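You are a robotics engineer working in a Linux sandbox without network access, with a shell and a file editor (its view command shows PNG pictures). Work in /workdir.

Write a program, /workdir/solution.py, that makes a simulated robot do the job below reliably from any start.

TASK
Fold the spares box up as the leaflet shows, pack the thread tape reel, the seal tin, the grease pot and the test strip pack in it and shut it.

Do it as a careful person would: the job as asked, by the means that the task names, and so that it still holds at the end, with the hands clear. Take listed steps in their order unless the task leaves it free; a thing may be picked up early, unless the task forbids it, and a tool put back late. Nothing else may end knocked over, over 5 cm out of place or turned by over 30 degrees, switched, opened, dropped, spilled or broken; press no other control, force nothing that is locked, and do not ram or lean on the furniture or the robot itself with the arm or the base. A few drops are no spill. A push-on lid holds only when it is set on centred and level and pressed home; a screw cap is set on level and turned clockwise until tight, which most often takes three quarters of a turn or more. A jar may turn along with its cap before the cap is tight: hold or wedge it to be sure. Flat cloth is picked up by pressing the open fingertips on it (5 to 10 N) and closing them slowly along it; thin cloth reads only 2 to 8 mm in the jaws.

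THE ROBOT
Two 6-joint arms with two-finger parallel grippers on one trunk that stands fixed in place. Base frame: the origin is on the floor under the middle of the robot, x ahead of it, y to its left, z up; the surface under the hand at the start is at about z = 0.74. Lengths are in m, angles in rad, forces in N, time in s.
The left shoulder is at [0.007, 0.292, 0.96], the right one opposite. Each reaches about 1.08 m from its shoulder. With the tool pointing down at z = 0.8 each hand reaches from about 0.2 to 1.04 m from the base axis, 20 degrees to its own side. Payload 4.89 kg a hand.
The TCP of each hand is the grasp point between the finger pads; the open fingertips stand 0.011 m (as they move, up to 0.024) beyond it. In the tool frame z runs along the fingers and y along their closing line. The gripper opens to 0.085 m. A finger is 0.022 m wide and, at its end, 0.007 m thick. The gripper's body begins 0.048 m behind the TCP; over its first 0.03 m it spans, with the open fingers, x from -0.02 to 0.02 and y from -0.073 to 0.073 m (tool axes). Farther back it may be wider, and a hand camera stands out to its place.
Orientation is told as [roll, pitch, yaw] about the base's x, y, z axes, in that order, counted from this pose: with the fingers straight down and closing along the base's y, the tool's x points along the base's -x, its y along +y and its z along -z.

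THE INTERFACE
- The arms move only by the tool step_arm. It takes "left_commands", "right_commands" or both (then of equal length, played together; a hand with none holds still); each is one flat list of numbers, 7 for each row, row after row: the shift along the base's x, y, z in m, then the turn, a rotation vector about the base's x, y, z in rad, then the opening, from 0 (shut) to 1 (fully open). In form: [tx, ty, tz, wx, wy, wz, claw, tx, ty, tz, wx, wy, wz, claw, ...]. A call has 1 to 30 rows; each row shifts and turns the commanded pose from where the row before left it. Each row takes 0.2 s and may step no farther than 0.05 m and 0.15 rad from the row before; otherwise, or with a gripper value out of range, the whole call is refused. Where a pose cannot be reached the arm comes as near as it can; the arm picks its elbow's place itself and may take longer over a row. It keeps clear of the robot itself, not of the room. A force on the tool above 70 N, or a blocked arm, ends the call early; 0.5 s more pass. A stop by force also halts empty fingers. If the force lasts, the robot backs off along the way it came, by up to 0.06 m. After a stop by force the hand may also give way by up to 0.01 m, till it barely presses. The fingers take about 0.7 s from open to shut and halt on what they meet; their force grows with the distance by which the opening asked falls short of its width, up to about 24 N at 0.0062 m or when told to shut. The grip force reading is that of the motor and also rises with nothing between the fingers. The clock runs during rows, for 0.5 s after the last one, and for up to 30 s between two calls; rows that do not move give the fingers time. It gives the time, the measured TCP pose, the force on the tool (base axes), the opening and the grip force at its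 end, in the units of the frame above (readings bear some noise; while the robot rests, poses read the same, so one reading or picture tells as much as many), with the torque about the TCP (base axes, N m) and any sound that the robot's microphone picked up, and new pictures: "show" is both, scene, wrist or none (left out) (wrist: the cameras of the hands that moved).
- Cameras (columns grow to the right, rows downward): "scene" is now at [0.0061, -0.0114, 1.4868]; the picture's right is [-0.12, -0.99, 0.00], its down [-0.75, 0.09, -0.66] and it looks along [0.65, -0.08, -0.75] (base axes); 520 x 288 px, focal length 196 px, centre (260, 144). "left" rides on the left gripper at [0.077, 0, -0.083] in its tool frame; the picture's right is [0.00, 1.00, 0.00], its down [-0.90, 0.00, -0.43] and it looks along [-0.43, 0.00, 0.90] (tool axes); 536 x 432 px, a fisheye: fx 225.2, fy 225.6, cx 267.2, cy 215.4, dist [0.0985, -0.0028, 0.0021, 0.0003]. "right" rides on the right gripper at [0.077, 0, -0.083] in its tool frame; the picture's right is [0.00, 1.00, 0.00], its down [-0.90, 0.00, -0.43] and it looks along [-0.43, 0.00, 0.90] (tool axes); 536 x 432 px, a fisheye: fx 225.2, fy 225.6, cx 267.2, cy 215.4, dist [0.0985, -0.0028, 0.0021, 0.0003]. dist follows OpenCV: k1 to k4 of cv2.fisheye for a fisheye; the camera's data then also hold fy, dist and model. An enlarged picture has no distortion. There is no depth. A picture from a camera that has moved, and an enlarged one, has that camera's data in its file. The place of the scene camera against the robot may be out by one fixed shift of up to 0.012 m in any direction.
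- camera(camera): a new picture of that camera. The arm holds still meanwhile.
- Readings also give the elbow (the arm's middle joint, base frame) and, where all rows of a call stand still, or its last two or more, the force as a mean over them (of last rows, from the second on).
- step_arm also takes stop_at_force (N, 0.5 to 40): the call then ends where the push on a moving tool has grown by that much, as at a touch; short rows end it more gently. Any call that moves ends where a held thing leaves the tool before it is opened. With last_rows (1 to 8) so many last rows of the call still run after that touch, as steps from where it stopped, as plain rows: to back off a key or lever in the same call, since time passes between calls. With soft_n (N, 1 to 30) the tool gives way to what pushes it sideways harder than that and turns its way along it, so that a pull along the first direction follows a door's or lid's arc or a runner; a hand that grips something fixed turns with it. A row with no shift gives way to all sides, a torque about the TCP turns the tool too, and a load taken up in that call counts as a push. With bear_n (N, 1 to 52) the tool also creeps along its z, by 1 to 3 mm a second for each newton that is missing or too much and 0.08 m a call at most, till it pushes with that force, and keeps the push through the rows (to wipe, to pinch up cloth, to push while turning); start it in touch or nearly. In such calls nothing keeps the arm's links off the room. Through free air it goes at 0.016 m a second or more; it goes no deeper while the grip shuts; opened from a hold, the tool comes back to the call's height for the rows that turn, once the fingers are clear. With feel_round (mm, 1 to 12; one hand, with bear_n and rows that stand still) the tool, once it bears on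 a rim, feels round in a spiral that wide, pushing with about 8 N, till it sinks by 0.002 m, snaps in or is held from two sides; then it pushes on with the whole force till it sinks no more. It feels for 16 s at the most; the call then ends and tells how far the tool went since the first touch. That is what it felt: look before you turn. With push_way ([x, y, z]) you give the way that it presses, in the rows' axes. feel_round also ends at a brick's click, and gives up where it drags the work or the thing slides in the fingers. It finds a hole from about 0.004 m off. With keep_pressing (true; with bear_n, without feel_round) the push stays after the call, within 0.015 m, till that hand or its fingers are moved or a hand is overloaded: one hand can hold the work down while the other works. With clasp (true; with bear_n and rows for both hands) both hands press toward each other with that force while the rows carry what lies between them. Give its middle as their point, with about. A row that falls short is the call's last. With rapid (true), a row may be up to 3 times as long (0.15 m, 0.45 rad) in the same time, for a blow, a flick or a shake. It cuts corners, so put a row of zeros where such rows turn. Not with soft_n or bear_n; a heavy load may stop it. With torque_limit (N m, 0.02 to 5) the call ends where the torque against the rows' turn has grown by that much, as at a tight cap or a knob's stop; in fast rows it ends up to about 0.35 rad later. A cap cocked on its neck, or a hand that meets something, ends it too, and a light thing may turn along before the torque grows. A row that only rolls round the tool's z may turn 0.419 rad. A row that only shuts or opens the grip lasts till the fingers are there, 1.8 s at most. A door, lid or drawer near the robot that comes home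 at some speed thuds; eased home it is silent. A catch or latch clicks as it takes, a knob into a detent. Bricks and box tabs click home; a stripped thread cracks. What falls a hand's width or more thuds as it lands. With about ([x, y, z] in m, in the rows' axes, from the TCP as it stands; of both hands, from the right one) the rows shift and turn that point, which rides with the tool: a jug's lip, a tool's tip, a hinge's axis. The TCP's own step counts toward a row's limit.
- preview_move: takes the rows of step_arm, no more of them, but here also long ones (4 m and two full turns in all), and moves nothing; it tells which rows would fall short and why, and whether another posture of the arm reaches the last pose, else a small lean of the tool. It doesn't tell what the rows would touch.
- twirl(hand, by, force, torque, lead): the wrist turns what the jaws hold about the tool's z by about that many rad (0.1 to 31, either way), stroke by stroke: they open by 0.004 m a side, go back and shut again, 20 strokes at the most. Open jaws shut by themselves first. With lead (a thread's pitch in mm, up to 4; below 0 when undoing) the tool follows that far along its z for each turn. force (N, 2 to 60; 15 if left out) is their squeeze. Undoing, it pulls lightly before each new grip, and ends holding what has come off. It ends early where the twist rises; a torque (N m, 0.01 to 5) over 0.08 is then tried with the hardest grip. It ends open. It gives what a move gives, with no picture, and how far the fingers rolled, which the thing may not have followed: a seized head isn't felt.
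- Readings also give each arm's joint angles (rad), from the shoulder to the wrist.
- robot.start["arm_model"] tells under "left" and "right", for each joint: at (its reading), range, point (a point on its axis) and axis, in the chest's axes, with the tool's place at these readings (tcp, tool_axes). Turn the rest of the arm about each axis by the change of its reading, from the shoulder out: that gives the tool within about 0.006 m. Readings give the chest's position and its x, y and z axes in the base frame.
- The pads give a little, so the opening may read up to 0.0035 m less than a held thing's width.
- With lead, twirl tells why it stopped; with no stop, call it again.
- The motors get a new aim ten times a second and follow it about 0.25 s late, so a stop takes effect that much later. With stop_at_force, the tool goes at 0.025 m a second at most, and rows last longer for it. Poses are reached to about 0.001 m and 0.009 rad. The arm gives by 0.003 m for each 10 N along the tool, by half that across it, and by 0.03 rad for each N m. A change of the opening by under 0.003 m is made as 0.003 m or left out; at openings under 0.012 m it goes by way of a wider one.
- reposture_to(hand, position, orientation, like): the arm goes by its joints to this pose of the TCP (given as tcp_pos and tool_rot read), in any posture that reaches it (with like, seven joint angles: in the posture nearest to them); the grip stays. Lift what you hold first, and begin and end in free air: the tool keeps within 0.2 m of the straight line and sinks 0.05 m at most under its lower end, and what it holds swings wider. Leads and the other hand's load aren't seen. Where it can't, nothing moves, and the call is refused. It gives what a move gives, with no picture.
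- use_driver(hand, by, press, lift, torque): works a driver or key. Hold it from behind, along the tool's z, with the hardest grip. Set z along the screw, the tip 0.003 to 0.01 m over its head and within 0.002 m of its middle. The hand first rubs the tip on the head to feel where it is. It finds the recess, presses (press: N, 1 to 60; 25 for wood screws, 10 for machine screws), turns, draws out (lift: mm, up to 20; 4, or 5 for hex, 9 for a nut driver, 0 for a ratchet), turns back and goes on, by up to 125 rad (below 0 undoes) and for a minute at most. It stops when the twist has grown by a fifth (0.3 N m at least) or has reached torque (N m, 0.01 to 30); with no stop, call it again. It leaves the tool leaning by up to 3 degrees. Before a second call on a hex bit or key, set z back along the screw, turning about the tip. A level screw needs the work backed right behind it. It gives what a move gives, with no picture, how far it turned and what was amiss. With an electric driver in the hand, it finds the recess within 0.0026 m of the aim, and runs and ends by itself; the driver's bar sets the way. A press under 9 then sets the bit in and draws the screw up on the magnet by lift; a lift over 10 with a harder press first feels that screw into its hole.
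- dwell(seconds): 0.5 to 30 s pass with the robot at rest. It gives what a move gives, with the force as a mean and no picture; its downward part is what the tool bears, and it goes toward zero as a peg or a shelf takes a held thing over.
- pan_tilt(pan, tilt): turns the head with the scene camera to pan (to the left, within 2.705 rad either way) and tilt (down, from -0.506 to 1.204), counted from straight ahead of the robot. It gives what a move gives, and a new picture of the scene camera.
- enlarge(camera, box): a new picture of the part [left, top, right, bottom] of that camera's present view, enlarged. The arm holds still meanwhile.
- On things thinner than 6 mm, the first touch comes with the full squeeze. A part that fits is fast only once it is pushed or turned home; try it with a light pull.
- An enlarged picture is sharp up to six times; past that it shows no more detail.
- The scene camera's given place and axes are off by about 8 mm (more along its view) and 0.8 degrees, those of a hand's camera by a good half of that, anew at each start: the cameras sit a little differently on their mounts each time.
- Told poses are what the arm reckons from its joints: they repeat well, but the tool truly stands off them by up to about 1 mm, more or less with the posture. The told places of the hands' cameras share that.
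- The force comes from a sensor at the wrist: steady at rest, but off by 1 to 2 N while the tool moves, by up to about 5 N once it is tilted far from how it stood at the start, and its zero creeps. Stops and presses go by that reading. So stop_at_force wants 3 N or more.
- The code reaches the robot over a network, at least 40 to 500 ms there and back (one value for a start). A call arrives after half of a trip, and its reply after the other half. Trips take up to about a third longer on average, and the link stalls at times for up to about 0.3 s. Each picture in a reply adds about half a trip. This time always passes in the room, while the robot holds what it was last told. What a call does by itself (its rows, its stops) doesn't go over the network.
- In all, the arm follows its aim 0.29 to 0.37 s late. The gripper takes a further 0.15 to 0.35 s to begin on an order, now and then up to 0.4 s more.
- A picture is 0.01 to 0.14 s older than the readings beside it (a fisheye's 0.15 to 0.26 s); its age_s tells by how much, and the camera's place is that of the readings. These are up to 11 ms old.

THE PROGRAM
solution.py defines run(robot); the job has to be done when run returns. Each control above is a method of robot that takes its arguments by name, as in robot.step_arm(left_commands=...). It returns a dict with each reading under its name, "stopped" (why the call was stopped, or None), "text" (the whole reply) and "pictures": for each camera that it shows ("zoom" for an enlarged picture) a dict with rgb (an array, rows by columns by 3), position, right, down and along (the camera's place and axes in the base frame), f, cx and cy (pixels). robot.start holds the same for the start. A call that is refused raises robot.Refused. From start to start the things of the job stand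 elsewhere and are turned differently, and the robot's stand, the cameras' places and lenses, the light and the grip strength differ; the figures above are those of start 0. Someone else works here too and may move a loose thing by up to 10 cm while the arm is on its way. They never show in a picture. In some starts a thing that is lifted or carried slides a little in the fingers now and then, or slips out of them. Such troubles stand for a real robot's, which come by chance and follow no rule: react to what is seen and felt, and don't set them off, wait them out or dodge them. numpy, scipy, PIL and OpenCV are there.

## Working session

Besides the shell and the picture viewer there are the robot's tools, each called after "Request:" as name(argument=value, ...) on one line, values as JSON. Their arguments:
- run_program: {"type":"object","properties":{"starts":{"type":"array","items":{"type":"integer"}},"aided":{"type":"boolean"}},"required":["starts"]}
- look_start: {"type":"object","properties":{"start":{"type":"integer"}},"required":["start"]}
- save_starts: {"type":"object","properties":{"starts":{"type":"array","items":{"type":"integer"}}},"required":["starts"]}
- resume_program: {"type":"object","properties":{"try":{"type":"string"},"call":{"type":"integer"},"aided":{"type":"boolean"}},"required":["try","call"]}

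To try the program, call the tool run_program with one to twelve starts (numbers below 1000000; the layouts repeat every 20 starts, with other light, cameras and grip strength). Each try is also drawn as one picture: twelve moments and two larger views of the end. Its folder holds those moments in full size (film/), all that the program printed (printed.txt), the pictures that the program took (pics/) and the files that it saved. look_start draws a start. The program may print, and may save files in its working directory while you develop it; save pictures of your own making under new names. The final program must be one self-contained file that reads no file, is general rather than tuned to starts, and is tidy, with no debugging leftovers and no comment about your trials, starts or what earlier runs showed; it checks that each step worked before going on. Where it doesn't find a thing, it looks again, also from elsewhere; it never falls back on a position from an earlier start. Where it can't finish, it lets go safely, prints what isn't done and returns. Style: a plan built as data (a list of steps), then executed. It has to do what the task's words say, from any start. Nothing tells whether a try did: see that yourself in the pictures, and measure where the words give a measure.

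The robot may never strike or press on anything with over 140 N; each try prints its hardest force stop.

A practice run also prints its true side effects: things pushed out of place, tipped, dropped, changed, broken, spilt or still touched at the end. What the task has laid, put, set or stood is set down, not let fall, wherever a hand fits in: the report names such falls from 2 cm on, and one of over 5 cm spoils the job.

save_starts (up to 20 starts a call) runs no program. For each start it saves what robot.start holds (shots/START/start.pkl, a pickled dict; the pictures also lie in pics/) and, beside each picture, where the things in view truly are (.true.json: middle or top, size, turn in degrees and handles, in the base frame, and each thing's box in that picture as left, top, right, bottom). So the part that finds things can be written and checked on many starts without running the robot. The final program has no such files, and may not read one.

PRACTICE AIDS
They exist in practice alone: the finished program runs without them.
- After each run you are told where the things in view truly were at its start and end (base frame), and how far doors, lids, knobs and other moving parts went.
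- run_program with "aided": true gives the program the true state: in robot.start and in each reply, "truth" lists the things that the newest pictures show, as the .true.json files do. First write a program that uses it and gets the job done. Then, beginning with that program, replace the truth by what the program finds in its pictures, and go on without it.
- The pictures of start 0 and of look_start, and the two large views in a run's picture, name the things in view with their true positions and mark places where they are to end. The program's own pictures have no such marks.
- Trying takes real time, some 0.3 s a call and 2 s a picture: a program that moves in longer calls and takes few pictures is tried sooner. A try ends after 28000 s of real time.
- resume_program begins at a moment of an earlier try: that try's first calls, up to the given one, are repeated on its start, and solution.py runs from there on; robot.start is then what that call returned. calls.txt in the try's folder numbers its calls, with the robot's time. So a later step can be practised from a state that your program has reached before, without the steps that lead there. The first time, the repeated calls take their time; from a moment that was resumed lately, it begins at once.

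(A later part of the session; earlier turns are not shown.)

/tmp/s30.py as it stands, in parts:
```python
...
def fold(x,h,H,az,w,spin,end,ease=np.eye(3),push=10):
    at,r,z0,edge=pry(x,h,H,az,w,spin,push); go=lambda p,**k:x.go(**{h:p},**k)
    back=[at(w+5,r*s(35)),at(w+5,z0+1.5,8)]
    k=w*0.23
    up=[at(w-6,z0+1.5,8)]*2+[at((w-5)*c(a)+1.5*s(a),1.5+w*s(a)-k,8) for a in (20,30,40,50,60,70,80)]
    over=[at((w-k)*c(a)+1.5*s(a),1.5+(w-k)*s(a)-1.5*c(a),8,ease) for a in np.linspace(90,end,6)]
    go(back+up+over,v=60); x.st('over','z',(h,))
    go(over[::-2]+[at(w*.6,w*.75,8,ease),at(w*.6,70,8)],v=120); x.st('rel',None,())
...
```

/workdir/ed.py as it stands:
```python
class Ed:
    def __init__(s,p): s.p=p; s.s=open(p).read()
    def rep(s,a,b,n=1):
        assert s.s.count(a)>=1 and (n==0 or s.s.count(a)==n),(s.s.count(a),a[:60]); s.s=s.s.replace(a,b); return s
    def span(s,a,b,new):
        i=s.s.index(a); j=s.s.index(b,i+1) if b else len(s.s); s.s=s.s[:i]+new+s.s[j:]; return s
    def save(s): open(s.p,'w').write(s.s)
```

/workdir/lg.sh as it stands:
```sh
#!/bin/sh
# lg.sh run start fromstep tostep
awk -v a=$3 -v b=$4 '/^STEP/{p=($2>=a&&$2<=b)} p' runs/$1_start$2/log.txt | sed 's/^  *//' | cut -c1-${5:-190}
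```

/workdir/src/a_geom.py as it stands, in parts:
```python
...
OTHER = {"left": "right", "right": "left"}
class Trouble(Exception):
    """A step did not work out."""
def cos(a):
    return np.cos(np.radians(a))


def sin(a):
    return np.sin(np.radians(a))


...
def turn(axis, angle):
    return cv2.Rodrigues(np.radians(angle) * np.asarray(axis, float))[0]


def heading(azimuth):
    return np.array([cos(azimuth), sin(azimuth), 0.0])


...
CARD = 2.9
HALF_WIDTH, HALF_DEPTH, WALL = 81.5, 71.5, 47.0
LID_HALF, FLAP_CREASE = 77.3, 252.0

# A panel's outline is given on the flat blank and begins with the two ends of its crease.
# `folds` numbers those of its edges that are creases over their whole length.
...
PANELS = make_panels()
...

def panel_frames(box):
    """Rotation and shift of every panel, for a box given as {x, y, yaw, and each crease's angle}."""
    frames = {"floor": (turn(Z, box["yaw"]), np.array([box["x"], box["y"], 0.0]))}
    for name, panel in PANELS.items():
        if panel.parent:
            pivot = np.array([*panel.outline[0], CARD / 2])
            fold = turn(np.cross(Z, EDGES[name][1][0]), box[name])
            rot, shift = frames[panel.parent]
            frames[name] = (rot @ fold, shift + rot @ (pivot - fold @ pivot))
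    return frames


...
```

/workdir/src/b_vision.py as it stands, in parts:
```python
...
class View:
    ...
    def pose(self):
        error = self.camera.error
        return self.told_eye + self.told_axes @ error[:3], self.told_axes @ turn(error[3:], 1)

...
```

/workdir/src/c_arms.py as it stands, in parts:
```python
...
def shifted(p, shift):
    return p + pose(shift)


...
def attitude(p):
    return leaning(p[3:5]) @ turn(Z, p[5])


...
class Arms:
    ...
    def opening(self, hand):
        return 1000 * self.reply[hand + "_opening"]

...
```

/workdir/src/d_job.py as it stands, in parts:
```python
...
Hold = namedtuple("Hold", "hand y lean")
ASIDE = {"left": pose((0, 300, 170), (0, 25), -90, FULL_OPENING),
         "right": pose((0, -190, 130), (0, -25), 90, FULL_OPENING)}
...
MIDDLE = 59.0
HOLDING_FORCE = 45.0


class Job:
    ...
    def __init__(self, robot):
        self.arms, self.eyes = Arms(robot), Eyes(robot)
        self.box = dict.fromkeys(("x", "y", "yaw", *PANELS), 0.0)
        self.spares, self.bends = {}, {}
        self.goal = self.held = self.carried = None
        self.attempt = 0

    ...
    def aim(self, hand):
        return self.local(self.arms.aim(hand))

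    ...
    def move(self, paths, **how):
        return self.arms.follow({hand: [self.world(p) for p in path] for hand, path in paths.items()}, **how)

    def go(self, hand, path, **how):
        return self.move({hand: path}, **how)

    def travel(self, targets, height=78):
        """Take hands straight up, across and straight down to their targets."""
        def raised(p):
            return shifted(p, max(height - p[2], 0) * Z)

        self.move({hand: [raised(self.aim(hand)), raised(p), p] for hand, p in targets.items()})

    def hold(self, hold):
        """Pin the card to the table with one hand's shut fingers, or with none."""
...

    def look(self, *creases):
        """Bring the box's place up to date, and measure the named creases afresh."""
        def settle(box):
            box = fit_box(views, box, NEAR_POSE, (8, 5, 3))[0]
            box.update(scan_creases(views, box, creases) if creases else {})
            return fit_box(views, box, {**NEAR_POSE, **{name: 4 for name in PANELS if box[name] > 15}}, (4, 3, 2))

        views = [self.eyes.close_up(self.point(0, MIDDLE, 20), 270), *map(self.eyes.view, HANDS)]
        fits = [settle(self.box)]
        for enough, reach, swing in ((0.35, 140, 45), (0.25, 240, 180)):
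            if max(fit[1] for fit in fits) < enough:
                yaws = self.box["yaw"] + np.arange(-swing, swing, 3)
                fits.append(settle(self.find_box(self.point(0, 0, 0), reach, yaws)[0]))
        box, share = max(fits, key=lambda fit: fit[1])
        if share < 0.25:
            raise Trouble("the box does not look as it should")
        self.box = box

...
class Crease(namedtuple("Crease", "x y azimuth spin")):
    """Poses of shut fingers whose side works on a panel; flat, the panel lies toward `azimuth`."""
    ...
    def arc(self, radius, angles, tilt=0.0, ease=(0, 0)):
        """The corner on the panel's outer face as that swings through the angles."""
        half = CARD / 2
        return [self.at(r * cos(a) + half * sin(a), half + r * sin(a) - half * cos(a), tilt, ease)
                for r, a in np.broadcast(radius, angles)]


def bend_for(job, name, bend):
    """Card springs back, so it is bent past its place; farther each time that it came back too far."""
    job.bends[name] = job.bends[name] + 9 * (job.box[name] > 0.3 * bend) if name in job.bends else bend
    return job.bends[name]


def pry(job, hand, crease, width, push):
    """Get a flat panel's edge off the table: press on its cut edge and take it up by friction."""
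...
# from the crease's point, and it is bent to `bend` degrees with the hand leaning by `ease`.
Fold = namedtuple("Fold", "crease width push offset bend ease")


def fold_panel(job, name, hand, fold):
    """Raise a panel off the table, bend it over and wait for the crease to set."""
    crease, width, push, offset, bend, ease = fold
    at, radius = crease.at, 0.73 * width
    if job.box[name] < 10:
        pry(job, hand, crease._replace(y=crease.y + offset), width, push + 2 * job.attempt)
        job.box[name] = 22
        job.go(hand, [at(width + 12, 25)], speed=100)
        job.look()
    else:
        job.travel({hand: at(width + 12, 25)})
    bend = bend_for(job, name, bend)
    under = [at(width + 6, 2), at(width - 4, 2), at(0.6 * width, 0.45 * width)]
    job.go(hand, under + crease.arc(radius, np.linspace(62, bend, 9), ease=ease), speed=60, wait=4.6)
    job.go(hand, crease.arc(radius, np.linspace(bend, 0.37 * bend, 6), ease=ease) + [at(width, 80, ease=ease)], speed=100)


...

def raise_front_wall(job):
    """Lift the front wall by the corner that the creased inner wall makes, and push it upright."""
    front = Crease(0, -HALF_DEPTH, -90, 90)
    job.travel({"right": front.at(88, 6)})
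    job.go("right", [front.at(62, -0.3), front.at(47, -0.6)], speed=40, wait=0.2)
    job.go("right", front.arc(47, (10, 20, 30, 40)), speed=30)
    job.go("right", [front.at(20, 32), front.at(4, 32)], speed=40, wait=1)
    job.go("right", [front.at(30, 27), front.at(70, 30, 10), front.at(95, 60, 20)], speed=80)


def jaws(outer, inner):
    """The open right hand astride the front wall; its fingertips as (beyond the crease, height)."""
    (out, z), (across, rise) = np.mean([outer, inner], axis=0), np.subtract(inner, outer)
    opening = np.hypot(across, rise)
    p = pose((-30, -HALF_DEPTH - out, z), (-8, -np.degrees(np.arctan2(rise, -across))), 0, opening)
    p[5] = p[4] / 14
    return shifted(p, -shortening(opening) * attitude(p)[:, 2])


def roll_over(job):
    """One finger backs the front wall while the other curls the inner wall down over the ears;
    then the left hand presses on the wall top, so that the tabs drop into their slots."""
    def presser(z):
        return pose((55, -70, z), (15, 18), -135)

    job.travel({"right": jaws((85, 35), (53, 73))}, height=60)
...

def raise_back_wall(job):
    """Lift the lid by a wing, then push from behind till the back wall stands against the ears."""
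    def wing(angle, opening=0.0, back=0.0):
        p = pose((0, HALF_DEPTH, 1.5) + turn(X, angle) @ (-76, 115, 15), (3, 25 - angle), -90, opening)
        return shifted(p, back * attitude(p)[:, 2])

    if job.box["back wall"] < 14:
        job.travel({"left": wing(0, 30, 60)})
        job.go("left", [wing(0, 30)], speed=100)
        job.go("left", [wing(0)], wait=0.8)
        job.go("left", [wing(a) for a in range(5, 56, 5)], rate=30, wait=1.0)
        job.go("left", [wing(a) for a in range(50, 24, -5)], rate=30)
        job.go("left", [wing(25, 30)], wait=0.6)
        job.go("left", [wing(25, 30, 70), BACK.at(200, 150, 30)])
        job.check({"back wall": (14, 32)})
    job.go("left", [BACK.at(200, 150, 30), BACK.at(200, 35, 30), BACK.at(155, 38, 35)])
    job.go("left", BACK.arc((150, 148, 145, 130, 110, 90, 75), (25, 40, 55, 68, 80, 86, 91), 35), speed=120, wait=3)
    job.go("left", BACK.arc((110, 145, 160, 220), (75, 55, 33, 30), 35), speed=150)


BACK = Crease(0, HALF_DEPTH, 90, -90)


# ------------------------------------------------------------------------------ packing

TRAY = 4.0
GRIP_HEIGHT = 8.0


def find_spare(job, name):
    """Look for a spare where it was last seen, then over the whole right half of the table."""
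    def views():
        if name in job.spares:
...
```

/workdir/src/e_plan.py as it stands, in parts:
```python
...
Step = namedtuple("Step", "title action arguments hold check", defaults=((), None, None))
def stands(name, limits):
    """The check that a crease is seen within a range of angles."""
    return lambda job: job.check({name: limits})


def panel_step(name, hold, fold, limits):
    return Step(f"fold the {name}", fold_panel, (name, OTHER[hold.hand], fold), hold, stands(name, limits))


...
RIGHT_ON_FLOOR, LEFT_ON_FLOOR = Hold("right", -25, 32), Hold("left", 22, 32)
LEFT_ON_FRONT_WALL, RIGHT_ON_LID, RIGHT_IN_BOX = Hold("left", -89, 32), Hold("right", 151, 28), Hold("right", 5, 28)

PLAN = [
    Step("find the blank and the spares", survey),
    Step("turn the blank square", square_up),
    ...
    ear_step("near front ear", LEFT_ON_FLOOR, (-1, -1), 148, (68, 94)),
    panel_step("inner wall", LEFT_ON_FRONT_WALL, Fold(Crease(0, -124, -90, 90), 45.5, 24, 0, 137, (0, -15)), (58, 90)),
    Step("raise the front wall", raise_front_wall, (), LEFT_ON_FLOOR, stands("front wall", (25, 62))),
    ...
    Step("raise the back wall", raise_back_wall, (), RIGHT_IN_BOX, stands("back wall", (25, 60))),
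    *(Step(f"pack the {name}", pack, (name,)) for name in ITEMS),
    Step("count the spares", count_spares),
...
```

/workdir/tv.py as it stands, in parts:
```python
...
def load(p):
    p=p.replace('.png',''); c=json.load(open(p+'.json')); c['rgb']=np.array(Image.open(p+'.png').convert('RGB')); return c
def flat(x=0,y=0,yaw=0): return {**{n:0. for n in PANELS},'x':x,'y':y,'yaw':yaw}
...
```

```bash
cd /workdir && cat dbg.py x0.py mock.py clr.py lk.py; ./lg.sh 054 305 8 15 170; python3 -c "
import pickle
s=pickle.load(open('runs/054_start305/states.pkl','rb')); print({k:v[0] for k,v in s.items()})"
```

```text
# ---- debug wrapper
import pickle, base64
SH={'near side':'LS','far side':'RS','near front ear':'LFE','far front ear':'RFE','near back ear':'LBE','far back ear':'RBE','front wall':'FW','wall top':'WT','inner wall':'IW','back wall':'BW','lid':'LID','near wing':'LW','far wing':'RW','flap':'FL'}
def tname(n): return 'spares box '+n.replace('near','left').replace('far','right').replace('wing','lid wing').replace('flap','lid flap')
PREV={}; WATCH=[]; LOG=[]; LOOKS=[]; STATES={}
def log(*a): LOG.append(' '.join(map(str,a))); open('log.txt','w').write('\n'.join(LOG)+'\n')
class Spy:
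    def __init__(s,rb): s.rb=rb; s.start=rb.start; s.Refused=rb.Refused; s.T={}; s.n=FIRST_CALL; s.t=0; s.seen={}
    def __getattr__(s,k):
        def f(**kw):
            r=getattr(s.rb,k)(**kw); s.n+=1; s.t=r.get('t',s.t)
            for t in r.get('truth',[]): s.T[t['name']]=t; s.seen[t['name']]=s.n
            if k=='step_arm':
                for l in r['text'].split('\n'):
                    if not l.startswith(('stops so','t:','left_','right_','chest','head','left joints','right joints')): log('   |',s.n,l[:160])
            return r
        return f
def truth(job):
    T=job.arms.robot.T
    if 'spares box' not in T: return None
    b=T['spares box']; return {'x':b['centre'][0]*1000,'y':b['centre'][1]*1000,'yaw':b['yaw'],'floor':0,**{n:T[tname(n)]['now'] if job.arms.robot.seen.get(tname(n),-9)>job.arms.robot.n-4 else job.box[n]+1e-7 for n in SH}}
def compare(job,tag):
    t,b=truth(job),job.box
    if not t: log(f"  {tag} #{job.arms.robot.n} {b['x']:.1f} {b['y']:.1f} {b['yaw']:.1f}",*[f"{k}={b[n]:.0f}" for n,k in SH.items() if abs(b[n])>3]); return
    log(f"  {tag} #{job.arms.robot.n} at {t['x']:.0f} {t['y']:.0f} {t['yaw']:.0f} err {b['x']-t['x']:.1f} {b['y']-t['y']:.1f} {b['yaw']-t['yaw']:.1f}",*[f"{k}{'~' if t[n]==b[n]+1e-7 else '='}{t[n]:.0f}"+(f"({b[n]:.0f})" if abs(b[n]-t[n])>3.5 else '') for n,k in SH.items() if abs(t[n]-PREV.get(n,0))>2.5 or abs(b[n]-t[n])>7]); PREV.update(t)
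def ser(job): return dict(box=job.box,errors={k:c.error for k,c in job.eyes.cameras.items()},casts={k:c.cast for k,c in job.eyes.cameras.items()},aims=job.arms.aims,spares={k:tuple(v) for k,v in job.spares.items()},bends=job.bends,goal=job.goal,held=job.held and tuple(job.held))
_fit=fit_box; SHARES=[]
def fit_box(*a,**k):
    r=_fit(*a,**k); SHARES.append(round(float(r[1]),2)); return r
_look=Job.look
def look(job,*c):
    before=pickle.loads(pickle.dumps(ser(job))); n=job.arms.robot.n; SHARES.clear()
    try: _look(job,*c)
    finally:
        compare(job,f'look{SHARES}'); t=truth(job); LOOKS.append(dict(n=n,before=before,creases=c,truth=t)); pickle.dump(LOOKS,open('looks.pkl','wb'))
        if OVERRIDE and t:
            bad=[k for k in t if abs(t[k]-job.box[k])>(3 if k in('x','y','yaw') else 6)]
            if bad: log('   OVERRIDE',bad)
            job.box.update({k:t[k] for k in [*bad,*c]})
Job.look=look
_follow=Arms.follow
def follow(s,paths,**k):
    try: return _follow(s,paths,**k)
    finally:
        j=JOB[0]; o=[(f"{h[0].upper()}{np.round(j.tip(h),1).tolist()} F{np.round(j.force(h)).astype(int).tolist()} o{s.opening(h):.1f}"+(f"g{s.reply[h+'_grip_force']:.0f}" if s.opening(h)>3 else '')).replace(', ',',') for h in paths if np.linalg.norm(j.force(h))>3 or np.linalg.norm(j.tip(h)-j.aim(h)[:3])>3 or abs(s.opening(h)-s.aim(h)[6])>.7]
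        if WATCH and s.robot.T:
            T=s.robot.T; b=in_box(j,np.array(T['spares box']['centre'])*1000); o.append(f"box{b[0]:.0f},{b[1]:.0f}"); o+=[f"{SH[n]}={T[tname(n)]['now']:.0f}" for n in WATCH if s.robot.seen.get(tname(n))==s.robot.n]
        if o: log('     ',f'#{s.robot.n}',*o)
Arms.follow=follow
_carry=carry_out; JOB=[]
def carry_out(job,step):
    i=PLAN.index(step); rb=job.arms.robot; STATES[i]=(rb.n,pickle.dumps(ser(job))); pickle.dump(STATES,open('states.pkl','wb'))
    log(f'STEP {i} {step.title} #{rb.n} t{rb.t:.0f}'); SHARES.clear(); WATCH[:]=('back wall','lid','flap')*(step.action is shut); ok=_carry(job,step)
    if not step.check: compare(job,f'end{SHARES}')
    if step.action is pack and step.arguments[0] in rb.T:
        n=step.arguments[0]; t=rb.T[n]; p=np.array(t['centre'])*1000-TABLE; log('  item',np.round(job.local(pose(p))[:3]),'tilt',t['tilt'],'yaw',t['yaw'],'seen err',np.round(job.spares[n].point-p)[:2])
    return ok
def run(robot):
    job=Job.__new__(Job); JOB.append(job); job.__init__(Spy(robot))
    if STATE:
        st=pickle.loads(base64.b64decode(STATE)); job.box=st['box']; job.arms.aims=st['aims']; job.bends=st['bends']; job.goal=st['goal']; job.held=st['held'] and Hold(*st['held']); job.spares={k:Sighting(*v) for k,v in st['spares'].items()}
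        for k,e in st['errors'].items(): job.eyes.cameras[k].error[:]=e; job.eyes.cameras[k].cast=st['casts'][k]
    for step in PLAN[FIRST:LAST]:
        if not carry_out(job,step): print('FAILED',step.title); return
    print('done',round(job.arms.robot.t))

def peek(job,tag,pic=False,hands=('right',),names=('front wall','wall top','inner wall','near side','far side','near front ear'),at=(-10,-65,30,110)):
    if pic: job.eyes.close_up(job.point(*at[:3]),at[3])
    T=job.arms.robot.T; rb=job.arms.robot
    a=' '.join(f"{SH[n]}{'=' if rb.seen.get(tname(n))==rb.n else '~'}{T[tname(n)]['now']:.0f}" for n in names if tname(n) in T)
    b=job.local(pose(np.array(T['spares box']['centre'])*1000))
    o=' '.join(f"{h[0].upper()}{np.round(job.tip(h)-job.aim(h)[:3]).astype(int).tolist()} F{np.round(job.force(h)).astype(int).tolist()}".replace(', ',',') for h in hands)
    print(tag,f"box{b[0]:.0f},{b[1]:.1f},{T['spares box']['yaw']-job.box['yaw']:.0f}",a,o)
def pk(job,tag,pic=0): peek(job,tag,pic,HANDS,('back wall','lid','flap','near wing','far wing'),(0,-10,60,150))
exec(open('arm.py').read())
from collections import defaultdict
class Mock:
    class Refused(Exception): pass
    start=ST
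    def camera(s,camera): return ST
R=defaultdict(list); cur=[0]; T=[0]
def follow(s,paths,speed=200,rate=40,wait=0,**k):
    pairs=[s.aims]
    for i in range(max(map(len,paths.values()))): pairs+=between(pairs[-1],np.array([paths[h][:i+1][-1] if h in paths else s.aim(h) for h in HANDS]),speed,rate)
    last=None; T[0]+=len(pairs)*.2+wait+.6
    for p in pairs:
        if last is None or np.abs(p-last).max()>15 or p is pairs[-1]: R[cur[0]].append(gap(*p)); last=p
    s.aims=pairs[-1]; return False
Arms.follow=follow; Job.look=lambda s,*c:None; Job.tip=lambda s,h:s.aim(h)[:3]+[0,0,2.]; Arms.opening=lambda s,h:s.aim(h)[6]+8
def force(s,h):
    force.k+=1; return np.array([0,0,45.])
force.k=0; Job.force=force
def pry(job,hand,crease,width,push): job.travel({hand:crease.at(width+8,20)}); job.go(hand,[crease.at(width-8,0)]+crease.arc(width-8,(25,50),2))
find_item=lambda v,it,m,h,f:Sighting(np.array([*m[:2],20]) if h!=70 else job.point(*it.place,20),30,0)
for b in [(510,125,5),(510,-30,-5),(700,125,5),(700,-30,-5),(700,125,-5)]:
    job=Job(Mock()); job.box.update(x=b[0],y=b[1],yaw=b[2]); job.goal=0; T[0]=0
    job.arms.aims=np.array([job.world(pose((0,59+120*s,130),(0,15*s),-110*s)) for s in (1,-1)]); gap(*job.arms.aims,True)
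    job.spares={n:Sighting(np.array([b[0]+dx,b[1]+dy,20]),0,0) for n,dx,dy in zip(ITEMS,(-70,170,-70,170),(-330,-330,-480,-480))}
    for i,step in enumerate(PLAN[3:],3):
        cur[0]=i; job.arms.clicks=2; job.hold(step.hold); step.action(job,*step.arguments); i<21 and step.check and step.check(job)
for i,G in R.items(): print(i,PLAN[i].title[:22],*[(round(float(m[0]),2),*m[1:]) for m in (min(g[k] for g in G) for k in range(4))])
print(T)
# clearance between two grippers (tip mm, R in box axes, opening mm)
exec(open('/workdir/xlib.py').read()); exec(open('/workdir/p1.py').read())
from scipy.spatial import cKDTree
def cloud(p,R,o=0):
    B=[(-11,11,13+o/2,0,38),(-14,14,28+o/2,38,50),(-17,17,44+o*.3,50,66),(-20,20,63+o*.12,66,100),(-37,37,42,90,160),(-42,42,42,160,260),(55,100,23,95,150),(30,60,15,130,160)]
    P=np.concatenate([np.stack(np.meshgrid(np.linspace(a,b,9),np.linspace(-y,y,15),-np.linspace(z0,z1,9)),-1).reshape(-1,3) for a,b,y,z0,z1 in B])
    return np.array(p)+P@(R@R0).T
def gap(A,B): return round(float(cKDTree(cloud(*A)).query(cloud(*B))[0].min()))
import sys,os
exec(open('tv.py').read())
def get(run):
    d=glob.glob(f'runs/{run}')[0]; L=pickle.load(open(d+'/looks.pkl','rb')); fs=sorted(glob.glob(d+'/pics/*.png')); 
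    tri=[fs[i:i+3] for i in range(len(fs)-2) if [f.split('_')[-1] for f in fs[i:i+3]]==['zoom.png','left.png','right.png'] and not (i+3<len(fs) and fs[i+3].endswith('left.png'))]
    tri=tri[-len(L):]; assert len(tri)==len(L),(len(tri),len(L))
    for l,t in zip(L,tri): l['files']=t
    return L
CAST={}
def cams(l):
    C={c:Camera() for c in ('scene','left','right')}; d=os.path.dirname(l['files'][0])
    for c in C:
        C[c].error=l['before']['errors'][c].copy()
        if 'casts' in l['before']: C[c].cast=l['before']['casts'][c]; continue
        if (d,c) not in CAST:
            f=sorted(glob.glob(d+f"/*{c.replace('scene','zoom')}.png")); f=f[1] if c!='scene' else get(d.split('/')[1])[0]['files'][0]
            learn_cast(View(load(f),C[c]),l['before']['box']); CAST[d,c]=C[c].cast
        C[c].cast=CAST[d,c]
    return C
def views(l): return [View(load(f),c) for f,c in zip(l['files'],cams(l).values())]
if __name__=='__main__':
    L=get(sys.argv[1]); rows=[]
    for n in sys.argv[2:]:
        l=min(L,key=lambda l:abs(l['n']+3-int(n))); V=views(l); b=fit_box(V,l['truth'] or l['before']['box'],POSE)[0]
        ims=[draw(v,b,1.2) for v in V]; h=max(i.shape[0] for i in ims); rows.append(np.hstack([np.pad(i,((0,h-i.shape[0]),(0,0),(0,0))) for i in ims]))
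    w=max(r.shape[1] for r in rows); Image.fromarray(np.vstack([np.pad(r,((0,0),(0,w-r.shape[1]),(0,0))) for r in rows])).save('v/a.png')
STEP 8 fold the near front ear in #104 t172
look[0.65, 0.69] #110 at 682 -11 2 err -0.3 -1.2 -0.2 LFE=83
STEP 9 fold the inner wall #110 t186
look[0.77, 0.78] #114 at 679 -10 2 err 0.1 -1.3 -0.1
#116 L[-2.4,-87.9,8.5] F[-2,0,31] o0.0
#117 L[-2.3,-87.8,8.5] F[-2,2,42] o0.0
look[0.67, 0.68] #120 at 679 -10 2 err 0.1 -1.4 -0.1
#123 R[-2.0,-188.2,1.2] F[-1,0,6] o0.0
#124 R[-2.3,-180.7,1.2] F[-3,-19,2] o0.0
#125 R[-1.9,-180.0,1.2] F[-2,-24,1] o0.0
#126 R[-1.8,-179.4,3.7] F[-1,-21,1] o0.0
#127 R[-1.9,-164.3,36.0] F[-3,-13,9] o0.0
look[0.56, 0.67] #132 at 679 -8 2 err 0.1 -2.0 0.2 IW=14
#134 R[-1.7,-111.1,23.6] F[1,-3,0] o0.0
look[0.47, 0.57] #138 at 679 -8 2 err 0.2 -1.9 0.3 WT=7(0) IW=71(79)
STEP 10 raise the front wall #138 t228
look[0.69, 0.73] #142 at 677 -9 2 err -0.2 -0.9 0.2 IW=71(80)
#143 L[-0.4,23.0,20.9] F[-2,-2,1] o0.0
#144 L[-1.8,23.2,8.4] F[-3,0,34] o0.0
#145 L[-1.8,23.2,8.4] F[-3,-1,45] o0.0
look[0.61, 0.61] #148 at 677 -9 2 err -0.0 -0.8 0.1 IW=71(80)
#150 R[-1.7,-137.3,1.3] F[-3,-24,8] o0.0
#151 R[-1.4,-125.1,33.0] F[-2,-16,7] o0.0
look[0.6, 0.63] #156 at 677 -8 2 err 0.1 -1.0 0.2 RS=78 FW=43 WT=7(0)
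STEP 11 roll the inner wall over and lock its tabs #156 t251
#158 R[-31.9,-84.9,44.1] F[1,-1,0] o49.5g0
#159 R[-30.9,-57.3,37.1] F[-6,-4,40] o31.9g16
#160 R[-29.1,-55.8,19.8] F[3,7,21] o41.1g16
#161 R[-31.4,-62.9,13.9] F[1,-2,4] o20.5g3
#162 R[-31.6,-64.8,14.0] F[3,-1,-2] o16.5g5
#163 R[-31.9,-67.3,14.5] F[5,3,-11] o10.8g10
#164 R[-32.1,-68.0,14.8] F[3,-1,-3] o9.9g8
| 167 heard: click, click
#167 L[55.8,-68.8,53.2] F[-7,2,33] o0.0
look[0.59, 0.66] #174 at 678 -7 1 err -0.5 -1.2 0.0 LS~89 RS=90 LFE=90(86) RFE=90 LBE~90 FW=89 WT=91 IW=88
STEP 12 fold the near wing #174 t291
look[0.63, 0.64] #178 at 678 -7 1 err -0.1 -0.9 0.1 LFE~86 LBE=92
#180 R[-4.4,150.5,8.8] F[1,-4,30] o0.0
#181 R[-4.5,150.5,8.8] F[3,-4,42] o0.0
look[0.55, 0.59] #184 at 678 -7 1 err -0.2 -1.1 0.1
#187 L[-131.4,187.6,-0.1] F[0,0,5] o0.0
#188 L[-124.9,187.9,0.0] F[-24,1,4] o0.0
#189 L[-124.9,187.9,0.0] F[-23,1,4] o0.0
#190 L[-124.4,187.9,1.2] F[-21,1,0] o0.0
#191 L[-112.7,188.1,28.1] F[-14,2,8] o0.0
look[0.49, 0.54] #196 at 678 -7 1 err -0.7 -0.3 -0.5 LW=21
#198 L[-62.8,203.0,9.4] F[-3,-1,3] o0.0
look[0.53, 0.58] #202 at 678 -7 1 err -0.8 -1.0 -0.8 LW=97
STEP 13 fold the far wing #202 t336
#205 L[133.3,187.2,0.2] F[-3,0,5] o0.0
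#206 L[124.6,188.4,0.3] F[19,2,0] o0.0
#207 L[123.7,188.8,0.3] F[21,1,2] o0.0
#208 L[123.0,189.2,1.2] F[21,4,0] o0.0
#209 L[114.2,189.4,24.4] F[15,3,6] o0.0
look[0.61, 0.66] #214 at 677 -6 2 err -0.5 -1.8 -0.5 RW=16
look[0.58, 0.63] #220 at 677 -6 2 err -0.4 -1.8 -0.4 RW=93
STEP 14 fold the flap #220 t369
#223 L[0.2,310.0,0.2] F[-3,2,6] o0.0
#224 L[0.7,303.0,0.2] F[-2,21,2] o0.0
#225 L[0.9,302.1,0.2] F[-2,23,2] o0.0
#226 L[0.9,302.2,2.1] F[0,23,0] o0.0
#227 L[0.8,288.1,27.5] F[0,6,3] o0.0
look[0.48, 0.51] #232 at 677 -7 1 err -0.8 -1.8 0.3 FL=25
#234 L[1.2,254.6,27.6] F[-1,3,0] o0.0
look[0.42, 0.46] #238 at 677 -7 1 err -0.5 -1.1 0.4 FL=66
STEP 15 raise the back wall #238 t402
look[0.5, 0.51] #242 at 676 -7 1 err -0.6 -0.8 0.6 LFE=90(86)
#244 R[-4.2,4.8,8.6] F[2,0,34] o0.0
#245 R[-4.2,4.9,8.5] F[2,-1,44] o0.0
look[0.46, 0.47] #248 at 676 -7 1 err -0.4 -0.9 0.6
#251 L[-75.3,186.7,16.0] F[-2,-1,0] o3.3g19
#252 L[-75.8,125.6,104.0] F[0,0,-6] o3.3g19
#253 L[-75.2,169.2,65.2] F[-1,-2,-2] o3.3g19
#255 L[0.9,281.9,144.8] F[-2,-2,1] o0.0
look[0.36, 0.56] #258 at 676 -7 1 err -0.5 -0.9 0.5 BW~20 LW~96
look[0.39, 0.53] #264 at 676 -7 1 err -0.1 0.5 0.6 BW~41
{0: 1, 1: 7, 2: 21, 3: 29, 4: 57, 5: 75, 6: 81, 7: 87, 8: 104, 9: 110, 10: 138, 11: 156, 12: 174, 13: 202, 14: 220, 15: 238, 16: 264, 17: 289, 18: 338, 19: 361, 20: 384, 21: 396}
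```

```bash
cd /workdir && cat > t12.py <<'E'
exec(open('src/a_geom.py').read())
def moment(bw,tip,wing,flap):
    b=dict.fromkeys(("x","y","yaw",*PANELS),90.); b.update(x=0,y=0,yaw=0,lid=0,flap=flap); b['back wall']=bw; b['near wing']=b['far wing']=wing
    M=A=0
    for n,(R,s) in panel_frames(b).items():
        m=cv2.moments(np.float32(PANELS[n].outline)); a=m['m00']; c=R@(m['m10']/a,m['m01']/a,1.45)+s
        M+=a*(turn(X,-tip)@(c-(0,71.5,0)))[1]; A+=a
    return round(M/A,1)
for bw in (30,35,41,48,55): print(bw,'CoG beyond hinge: upright',moment(bw,0,0,25),moment(bw,0,95,63),'tipped',moment(bw,bw,0,25),moment(bw,bw,95,63))
E
python3 t12.py; cat arm.py; grep -h -A12 "^STEP 15" runs/05[34]_*/log.txt | grep -o "BW[=~][0-9]*[(0-9)]*" | tr '\n' ' '; echo; grep -h -A16 "^STEP 9" runs/05[34]_*/log.txt | grep -o "\(WT=[0-9(]*)* \)*IW[=~][0-9]*" | tr '\n' ' '; echo; grep -h -A8 "^STEP 14" runs/05[34]_*/log.txt | grep -o "FL[=~][0-9]*" | tr '\n' ' '
```

```text
30 CoG beyond hinge: upright -16.1 -17.4 tipped 2.3 1.9
35 CoG beyond hinge: upright -18.2 -19.6 tipped 5.6 5.1
41 CoG beyond hinge: upright -21.0 -22.5 tipped 9.9 9.5
48 CoG beyond hinge: upright -24.8 -26.4 tipped 15.4 15.0
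55 CoG beyond hinge: upright -29.0 -30.7 tipped 21.3 20.9
import glob,pickle,json,time,sys
exec(''.join(open(f).read() for f in sorted(glob.glob('src/*.py'))))
from scipy.spatial import cKDTree
ST=pickle.load(open('shots/9/start.pkl','rb')); AM=ST['arm_model']; IDX=[0,1,3,4,5,6]
def fk(h,q):
    m=AM[h]; R=np.eye(3); t=np.zeros(3); P=[];A=[]
    for k,i in enumerate(IDX):
        p=np.array(m['point'][i])*1000+[0,0,220]; a=np.array(m['axis'][i]); P.append(R@p+t); A.append(R@a)
        r=turn(a,np.degrees(q[k]-m['at'][i])); t=t+R@(p-r@p); R=R@r
    return R@(np.array(m['tcp'])*1000+[0,0,220])+t,R,np.array(P),np.array(A)
Q={h:np.array(AM[h]['at'])[IDX] for h in HANDS}
def ik(h,p,fresh=False):
    q=Q[h].copy(); Rt=attitude(p); T=p[:3]+TIP*Rt[:,2]
    if fresh: q=np.array(AM[h]['at'])[IDX]; q[5]+=np.radians(p[5])*AM[h]['axis'][6][2]
    for _ in range(40):
        x,R,P,A=fk(h,q); e=np.r_[(T-x)/300,cv2.Rodrigues(Rt@R.T)[0][:,0]]
        if np.abs(e).max()<1e-3: break
        J=np.vstack([np.cross(A,x-P).T/300,A.T]); d=np.linalg.solve(J.T@J+1e-4*np.eye(6),J.T@e); q+=d*min(1,.3/np.abs(d).max())
    Q[h]=q; lim=np.array(AM[h]['range'])[IDX]; m=np.minimum(q-lim[:,0],lim[:,1]-q)
    return q,P,A,(-1 if np.abs(e).max()>2e-3 else m.min(),int(m.argmin()))
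def body(h,p,fresh=False):
    q,P,A,m=ik(h,p,fresh); up=attitude(p)[:,2]; w3=P[5]+100*up; f=unit(w3-P[4]); n=unit(P[4]-P[3])
    C={'upper':(P[1],P[2]+131*n,56),'elbow':(P[2]-40*n,P[2]+140*n,58),'fore':(P[2],P[3],40),'w1':(P[3]-25*n,P[4],42),'w2':(P[4]-30*f,w3,44),'w3':(w3+30*up,w3-130*up,42)}
    S={k:(np.linspace(a,b,max(3,int(np.linalg.norm(b-a)/12))),r) for k,(a,b,r) in C.items()}; o=p[6]
    B={'finger':[(-11,11,13+o/2,0,38),(-14,14,28+o/2,38,50),(-17,17,44+o*.3,50,66),(-20,20,63+o*.12,66,100)],'palm':[(-37,37,38,90,160)],'block':[(-60,-35,20,110,150)],'cam':[(55,100,23,95,150)]}
    for k,bs in B.items(): S[k]=(p[:3]+np.concatenate([np.stack(np.meshgrid(-np.linspace(a,b,4),np.linspace(-y,y,7),np.linspace(z0,z1,4)),-1).reshape(-1,3) for a,b,y,z0,z1 in bs])@attitude(p).T,0)
    return S,m
def gap(l,r,fresh=False):
    (A,ml),(B,mr)=body('left',l,fresh),body('right',r,fresh); T={k:cKDTree(v[0]) for k,v in A.items()}
    g=[(round(T[a].query(B[b][0])[0].min()-A[a][1]-B[b][1]),a,b) for a in A for b in B]
    arm=[x for x in g if A[x[1]][1] or B[x[2]][1]]
    return min(arm),min(x for x in g if x not in arm),ml,mr
def W(p,b): return shifted(turned(p,b[2]),(b[0],b[1],0))
BW~19 BW~41 BW~21 BW~41 BW~21 BW~20 BW~41 BW~21 BW~41 BW~19 BW~40 BW~20 BW~41 BW~21 BW~43 BW~21 BW~41 BW~19 BW~40 BW~20 BW~41 BW~20 BW~42 BW~19 BW~41 BW~20 BW~41 BW~20 BW~20 BW~43 BW~19 BW~40 
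IW=15 WT=7(0) IW=70 WT=7(0) IW=70 IW=13 WT=3 IW=72 IW=14 WT=6(0) IW=71 IW=12 IW=72 IW=14 WT=8(0) IW=69 WT=8(0) IW=69 IW=15 WT=10(0) IW=68 WT=10(0) IW=68 IW=10 WT=7(0) IW=69 IW=69 IW=14 WT=9(0) IW=67 WT=9(0) IW=67 IW=15 WT=11(0) IW=65 WT=11(0) IW=65 WT=11(0) IW=65 IW=14 WT=6(0) IW=71 IW=71 IW=71 IW=13 WT=4(0) IW=72 IW=12 WT=4(0) IW=72 IW=15 WT=10(0) IW=69 WT=10(0) IW=69 WT=10(0) IW=68 IW=14 WT=7(0) IW=71 IW=71 IW=15 WT=11(0) IW=65 WT=11(0) IW=65 IW=11 WT=6(0) IW=70 IW=14 WT=7(0) IW=70 IW=70 
FL=21 FL=65 FL=25 FL=66 FL=25 FL=22 FL=65 FL=25 FL=67 FL=18 FL=61 FL=24 FL=67 FL=26 FL=26 FL=66 FL=23 FL=64 FL=20 FL=64 FL=25 FL=68 FL=19 FL=63 FL=25 FL=66 FL=25 FL=65 FL=21 FL=65 FL=20 FL=63 
```

```bash
cd /workdir && python3 mock.py > /tmp/mock_v1.txt 2>&1; cat /tmp/mock_v1.txt | sed -n 7,14p | cut -c1-170
cat > /tmp/edit1.py <<'E'
from ed import Ed
e=Ed('src/a_geom.py')
e.rep('''LID_HALF, FLAP_CREASE = 77.3, 252.0
''','''LID_HALF, FLAP_CREASE = 77.3, 252.0
REAR_EDGE = np.array([0, HALF_DEPTH, CARD / 2])
''')
e.span('def panel_frames','    for name, panel in PANELS.items():','''def panel_frames(box):
    """Rotation and shift of every panel, for a box given as {x, y, yaw, on lid, and each crease's angle}.

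    A box that is "on lid" has been rocked back about its rear edge, so that the open lid lies flat.
    """
    yaw, rocked = turn(Z, box["yaw"]), turn(X, -box["on lid"] * box["back wall"])
    frames = {"floor": (yaw @ rocked, yaw @ (REAR_EDGE - rocked @ REAR_EDGE) + (box["x"], box["y"], 0))}
''')
e.save()
e=Ed('src/d_job.py')
e.rep('("x", "y", "yaw", *PANELS), 0.0)','("x", "y", "yaw", "on lid", *PANELS), 0.0)')
e.rep('''            return shifted(p, max(height - p[2], 0) * Z)

        self.move({hand: [raised(self.aim(hand)), raised(p), p] for hand, p in targets.items()})''','''            return shifted(p, max(height - p[2], 0) * Z)

        if self.box["on lid"] and "right" in targets:
            height = ROCKED_HEIGHT
        self.move({hand: [raised(self.aim(hand)), raised(p), p] for hand, p in targets.items()})''')
e.rep('HOLDING_FORCE = 45.0\n','HOLDING_FORCE = 45.0\nROCKED_HEIGHT = 160.0\n')
e.rep('''    def look(self, *creases):
        """Bring the box's place up to date, and measure the named creases afresh."""''','''    def look(self, *creases, either_way=False):
        """Bring the box's place up to date, and measure afresh the named creases or which way it lies."""''')
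e.rep('''        fits = [settle(self.box)]
''','''        fits = [settle({**self.box, "on lid": way}) for way in (0, 1) if either_way or way == self.box["on lid"]]
''')
e.rep('''        return [self.at(r * cos(a) + half * sin(a), half + r * sin(a) - half * cos(a), tilt, ease)
                for r, a in np.broadcast(radius, angles)]
''','''        return [self.at(r * cos(a) + half * sin(a), half + r * sin(a) - half * cos(a), tilt, ease)
                for r, a in np.broadcast(radius, angles)]


FRONT, BACK = Crease(0, -HALF_DEPTH, -90, 90), Crease(0, HALF_DEPTH, 90, -90)
''')
e.span('def fold_panel','    bend = bend_for(job, name, bend)\n    under','''def lift_edge(job, name, hand, fold):
    """Pry a flat panel up just so far that the fingers get under its edge."""
    crease, width, push, offset = fold[:4]
    pry(job, hand, crease._replace(y=crease.y + offset), width, push + 2 * job.attempt)
    job.box[name] = 22
    job.go(hand, [crease.at(width + 12, 25)], speed=100)


def fold_panel(job, name, hand, fold):
    """Raise a panel off the table, bend it over and wait for the crease to set."""
    crease, width, _, _, bend, ease = fold
    at, radius = crease.at, 0.73 * width
    if job.box[name] < 10:
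        lift_edge(job, name, hand, fold)
        job.look()
    else:
        job.travel({hand: at(width + 12, 25)})
''')
e.rep('"crease width push offset bend ease")','"crease width push offset bend ease", defaults=(0, 0, (0, 0)))')
e.span('def raise_front_wall','def jaws','''def raise_front_wall(job):
    """Take the lifted edge up on the fingers' side, and push the front wall upright."""
    path = ((104, 2), (94, 2), (82, 18), (70, 38), (54, 48), (30, 36), (4, 32))
    job.travel({"right": FRONT.at(110, 25)})
    job.go("right", [FRONT.at(out, z) for out, z in path], speed=40, wait=1)
    job.go("right", [FRONT.at(30, 27), FRONT.at(70, 30, 10), FRONT.at(95, 60, 20)], speed=80)
    job.box["inner wall"] = 30


def bend_top_over(job):
    """Press on the free edge with the fingertips, so that the card bends over at the front wall's top."""
    def on_edge(wall, angle, gap):
        out, z, _ = 53 * heading(wall) + 44.2 * heading(wall + angle)
        p = pose((0, -HALF_DEPTH - out, CARD / 2 + z), (0, angle / 5 - 36), 90)
        return shifted(p, gap * attitude(p)[:, 2])

    wall, angle, bend = job.box["front wall"], job.box["inner wall"], bend_for(job, "inner wall", 126)
    job.travel({"right": on_edge(wall, angle, 20)}, height=100)
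    job.go("right", [on_edge(wall, angle, -11)], speed=20)
    job.go("right", [on_edge(w, a, -4) for w, a in np.linspace((wall - 8, angle + 25), (38, bend), 7)], speed=30, wait=4.6)
    job.go("right", [*(on_edge(40, a, 0) for a in (110, 90, 70)), on_edge(40, 60, 20)], speed=60)
    job.go("right", [FRONT.at(80, 95, 20), FRONT.at(95, 60, 20)], speed=100)


''')
e.span('def raise_back_wall','# ------------------------------------------------------------------------------ packing','''def raise_back_wall(job):
    """Take the lid up by its lifted edge, and push from behind till the back wall stands against the ears."""
    path = ((225, 2, 0), (213, 2, 0), (206, 14, 0), (197, 40, 10), (181, 74, 25), (161, 107, 35))
    job.travel({"left": BACK.at(232, 25)})
    job.go("left", [BACK.at(out, z, tilt) for out, z, tilt in path], speed=50)
    job.go("left", BACK.arc((145, 130, 110, 90, 75), (55, 68, 80, 86, 91), 35), speed=120, wait=3)
    job.go("left", BACK.arc((110, 145, 160, 220), (75, 55, 33, 30), 35), speed=150)


def rock(job, on_lid):
    """Take the box by its near side and rock it about its rear edge, onto its open lid or back onto its floor."""
    def grip(share, opening=0.0, back=0.0):
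        angle = share * job.box["back wall"]
        p = pose(REAR_EDGE + turn(X, -angle) @ (-HALF_WIDTH, -60, 26), (0, angle - 25), 90, opening)
        return shifted(p, back * attitude(p)[:, 2])

    start = 1 - on_lid
    job.travel({"left": ASIDE["left"]})
    job.travel({"right": grip(start, 30, 50)})
    job.look()
    job.travel({"right": grip(start, 30, 50)})
    job.go("right", [grip(start, 30)], speed=60)
    job.go("right", [grip(start)], wait=1.0)
    if job.arms.opening("right") < 1.5:
        raise Trouble("the near side is not in the hand")
    job.go("right", [grip(share) for share in np.linspace(start, on_lid, 9)], rate=30)
    job.box["on lid"] = on_lid
    job.go("right", [grip(on_lid, 30)], wait=1.0)
    job.go("right", [grip(on_lid, 30, 70)], speed=100)


''')
e.save()
e=Ed('src/e_plan.py')
e.rep('''def panel_step(''','''def rock_step(title, on_lid):
    def check(job):
        job.look(either_way=True)
        if job.box["on lid"] != on_lid:
            raise Trouble("the box lies as it did before")

    return Step(title, rock, (on_lid,), check=check)


def edge_step(name, hold, fold):
    return Step(f"lift the edge of the {name}", lift_edge, (name, OTHER[hold.hand], fold), hold, stands(name, (7, 40)))


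def panel_step(''')
e.rep('Hold("right", 151, 28)','Hold("right", 162, 18)')
e.rep('''
PLAN = [''','''FLAP = Fold(Crease(0, FLAP_CREASE, 90, -90), 38, 23, 0, 113)

PLAN = [''')
e.span('    panel_step("inner wall"','    *(Step(f"pack','''    edge_step("inner wall", LEFT_ON_FRONT_WALL, Fold(Crease(0, -124, -90, 90), 45.5, 24)),
    Step("raise the front wall", raise_front_wall, (), LEFT_ON_FLOOR, stands("front wall", (30, 62))),
    Step("bend the wall top over", bend_top_over, (), LEFT_ON_FLOOR, stands("inner wall", (58, 90))),
    Step("roll the inner wall down and lock its tabs", roll_over, (), LEFT_ON_FLOOR, check_locked),
    edge_step("flap", RIGHT_ON_LID, FLAP),
    Step("raise the back wall", raise_back_wall, (), RIGHT_IN_BOX, stands("back wall", (32, 54))),
    rock_step("lay the lid on the table", 1),
    panel_step("near wing", RIGHT_ON_LID, Fold(Crease(-LID_HALF, 213, 180, 0), 35.7, 21, -20, 166, (0, 15)), (86, 104)),
    panel_step("far wing", RIGHT_ON_LID, Fold(Crease(LID_HALF, 213, 0, 0), 35.7, 24, -20, 163, (0, 15)), (86, 104)),
    panel_step("flap", RIGHT_ON_LID, FLAP, (50, 76)),
    rock_step("stand the box on its floor again", 0),
''')
e.save()
E
PYTHONPATH=. python3 /tmp/edit1.py && sed -i 's/Job.look=lambda s,\*c:None/Job.look=lambda s,*c,**k:None/; s/i<21 and/i<len(PLAN)-1 and/' mock.py && python3 mock.py | sed -n 7,18p | cut -c1-170
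```

```text
9 fold the inner wall (14.0, 'w3', 'block') (5.0, 'block', 'palm') (0.55, 2) (0.59, 2)
10 raise the front wall (83.0, 'w3', 'block') (61.0, 'block', 'block') (0.55, 2) (0.56, 2)
11 roll the inner wall ov (23.0, 'w2', 'w2') (6.0, 'finger', 'finger') (0.51, 2) (0.3, 2)
12 fold the near wing (31.0, 'finger', 'w3') (7.0, 'finger', 'palm') (0.2, 2) (0.59, 2)
13 fold the far wing (16.0, 'finger', 'w3') (5.0, 'finger', 'block') (0.27, 2) (0.74, 1)
14 fold the flap (68.0, 'block', 'w3') (46.0, 'block', 'block') (0.48, 2) (0.74, 1)
15 raise the back wall (61.0, 'block', 'w3') (44.0, 'block', 'block') (0.32, 2) (0.73, 2)
16 pack the seal tin (250.0, 'finger', 'w3') (230.0, 'finger', 'block') (0.59, 2) (0.38, 2)
9 lift the edge of the i (14.0, 'w3', 'block') (5.0, 'block', 'palm') (0.55, 2) (0.63, 2)
10 raise the front wall (69.0, 'block', 'w3') (51.0, 'block', 'block') (0.55, 2) (0.56, 2)
11 bend the wall top over (95.0, 'w3', 'block') (76.0, 'block', 'block') (0.55, 2) (0.56, 2)
12 roll the inner wall do (23.0, 'w2', 'w2') (6.0, 'finger', 'finger') (0.51, 2) (0.3, 2)
13 lift the edge of the f (66.0, 'block', 'w3') (47.0, 'block', 'block') (0.48, 2) (0.42, 2)
14 raise the back wall (86.0, 'w3', 'block') (68.0, 'block', 'block') (0.49, 2) (0.45, 2)
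15 lay the lid on the tab (112.0, 'w2', 'w3') (136.0, 'block', 'block') (0.59, 2) (-1.0, 2)
16 fold the near wing (26.0, 'finger', 'w3') (0.0, 'finger', 'palm') (0.19, 2) (-1.0, 2)
17 fold the far wing (-6.0, 'finger', 'w3') (1.0, 'cam', 'block') (0.24, 2) (-0.57, 2)
18 fold the flap (33.0, 'block', 'w3') (16.0, 'block', 'block') (0.48, 2) (-0.57, 2)
19 stand the box on its f (74.0, 'w2', 'block') (56.0, 'block', 'block') (0.54, 2) (-1.65, 2)
20 pack the seal tin (267.0, 'upper', 'finger') (257.0, 'finger', 'block') (0.68, 2) (-1.87, 2)
```

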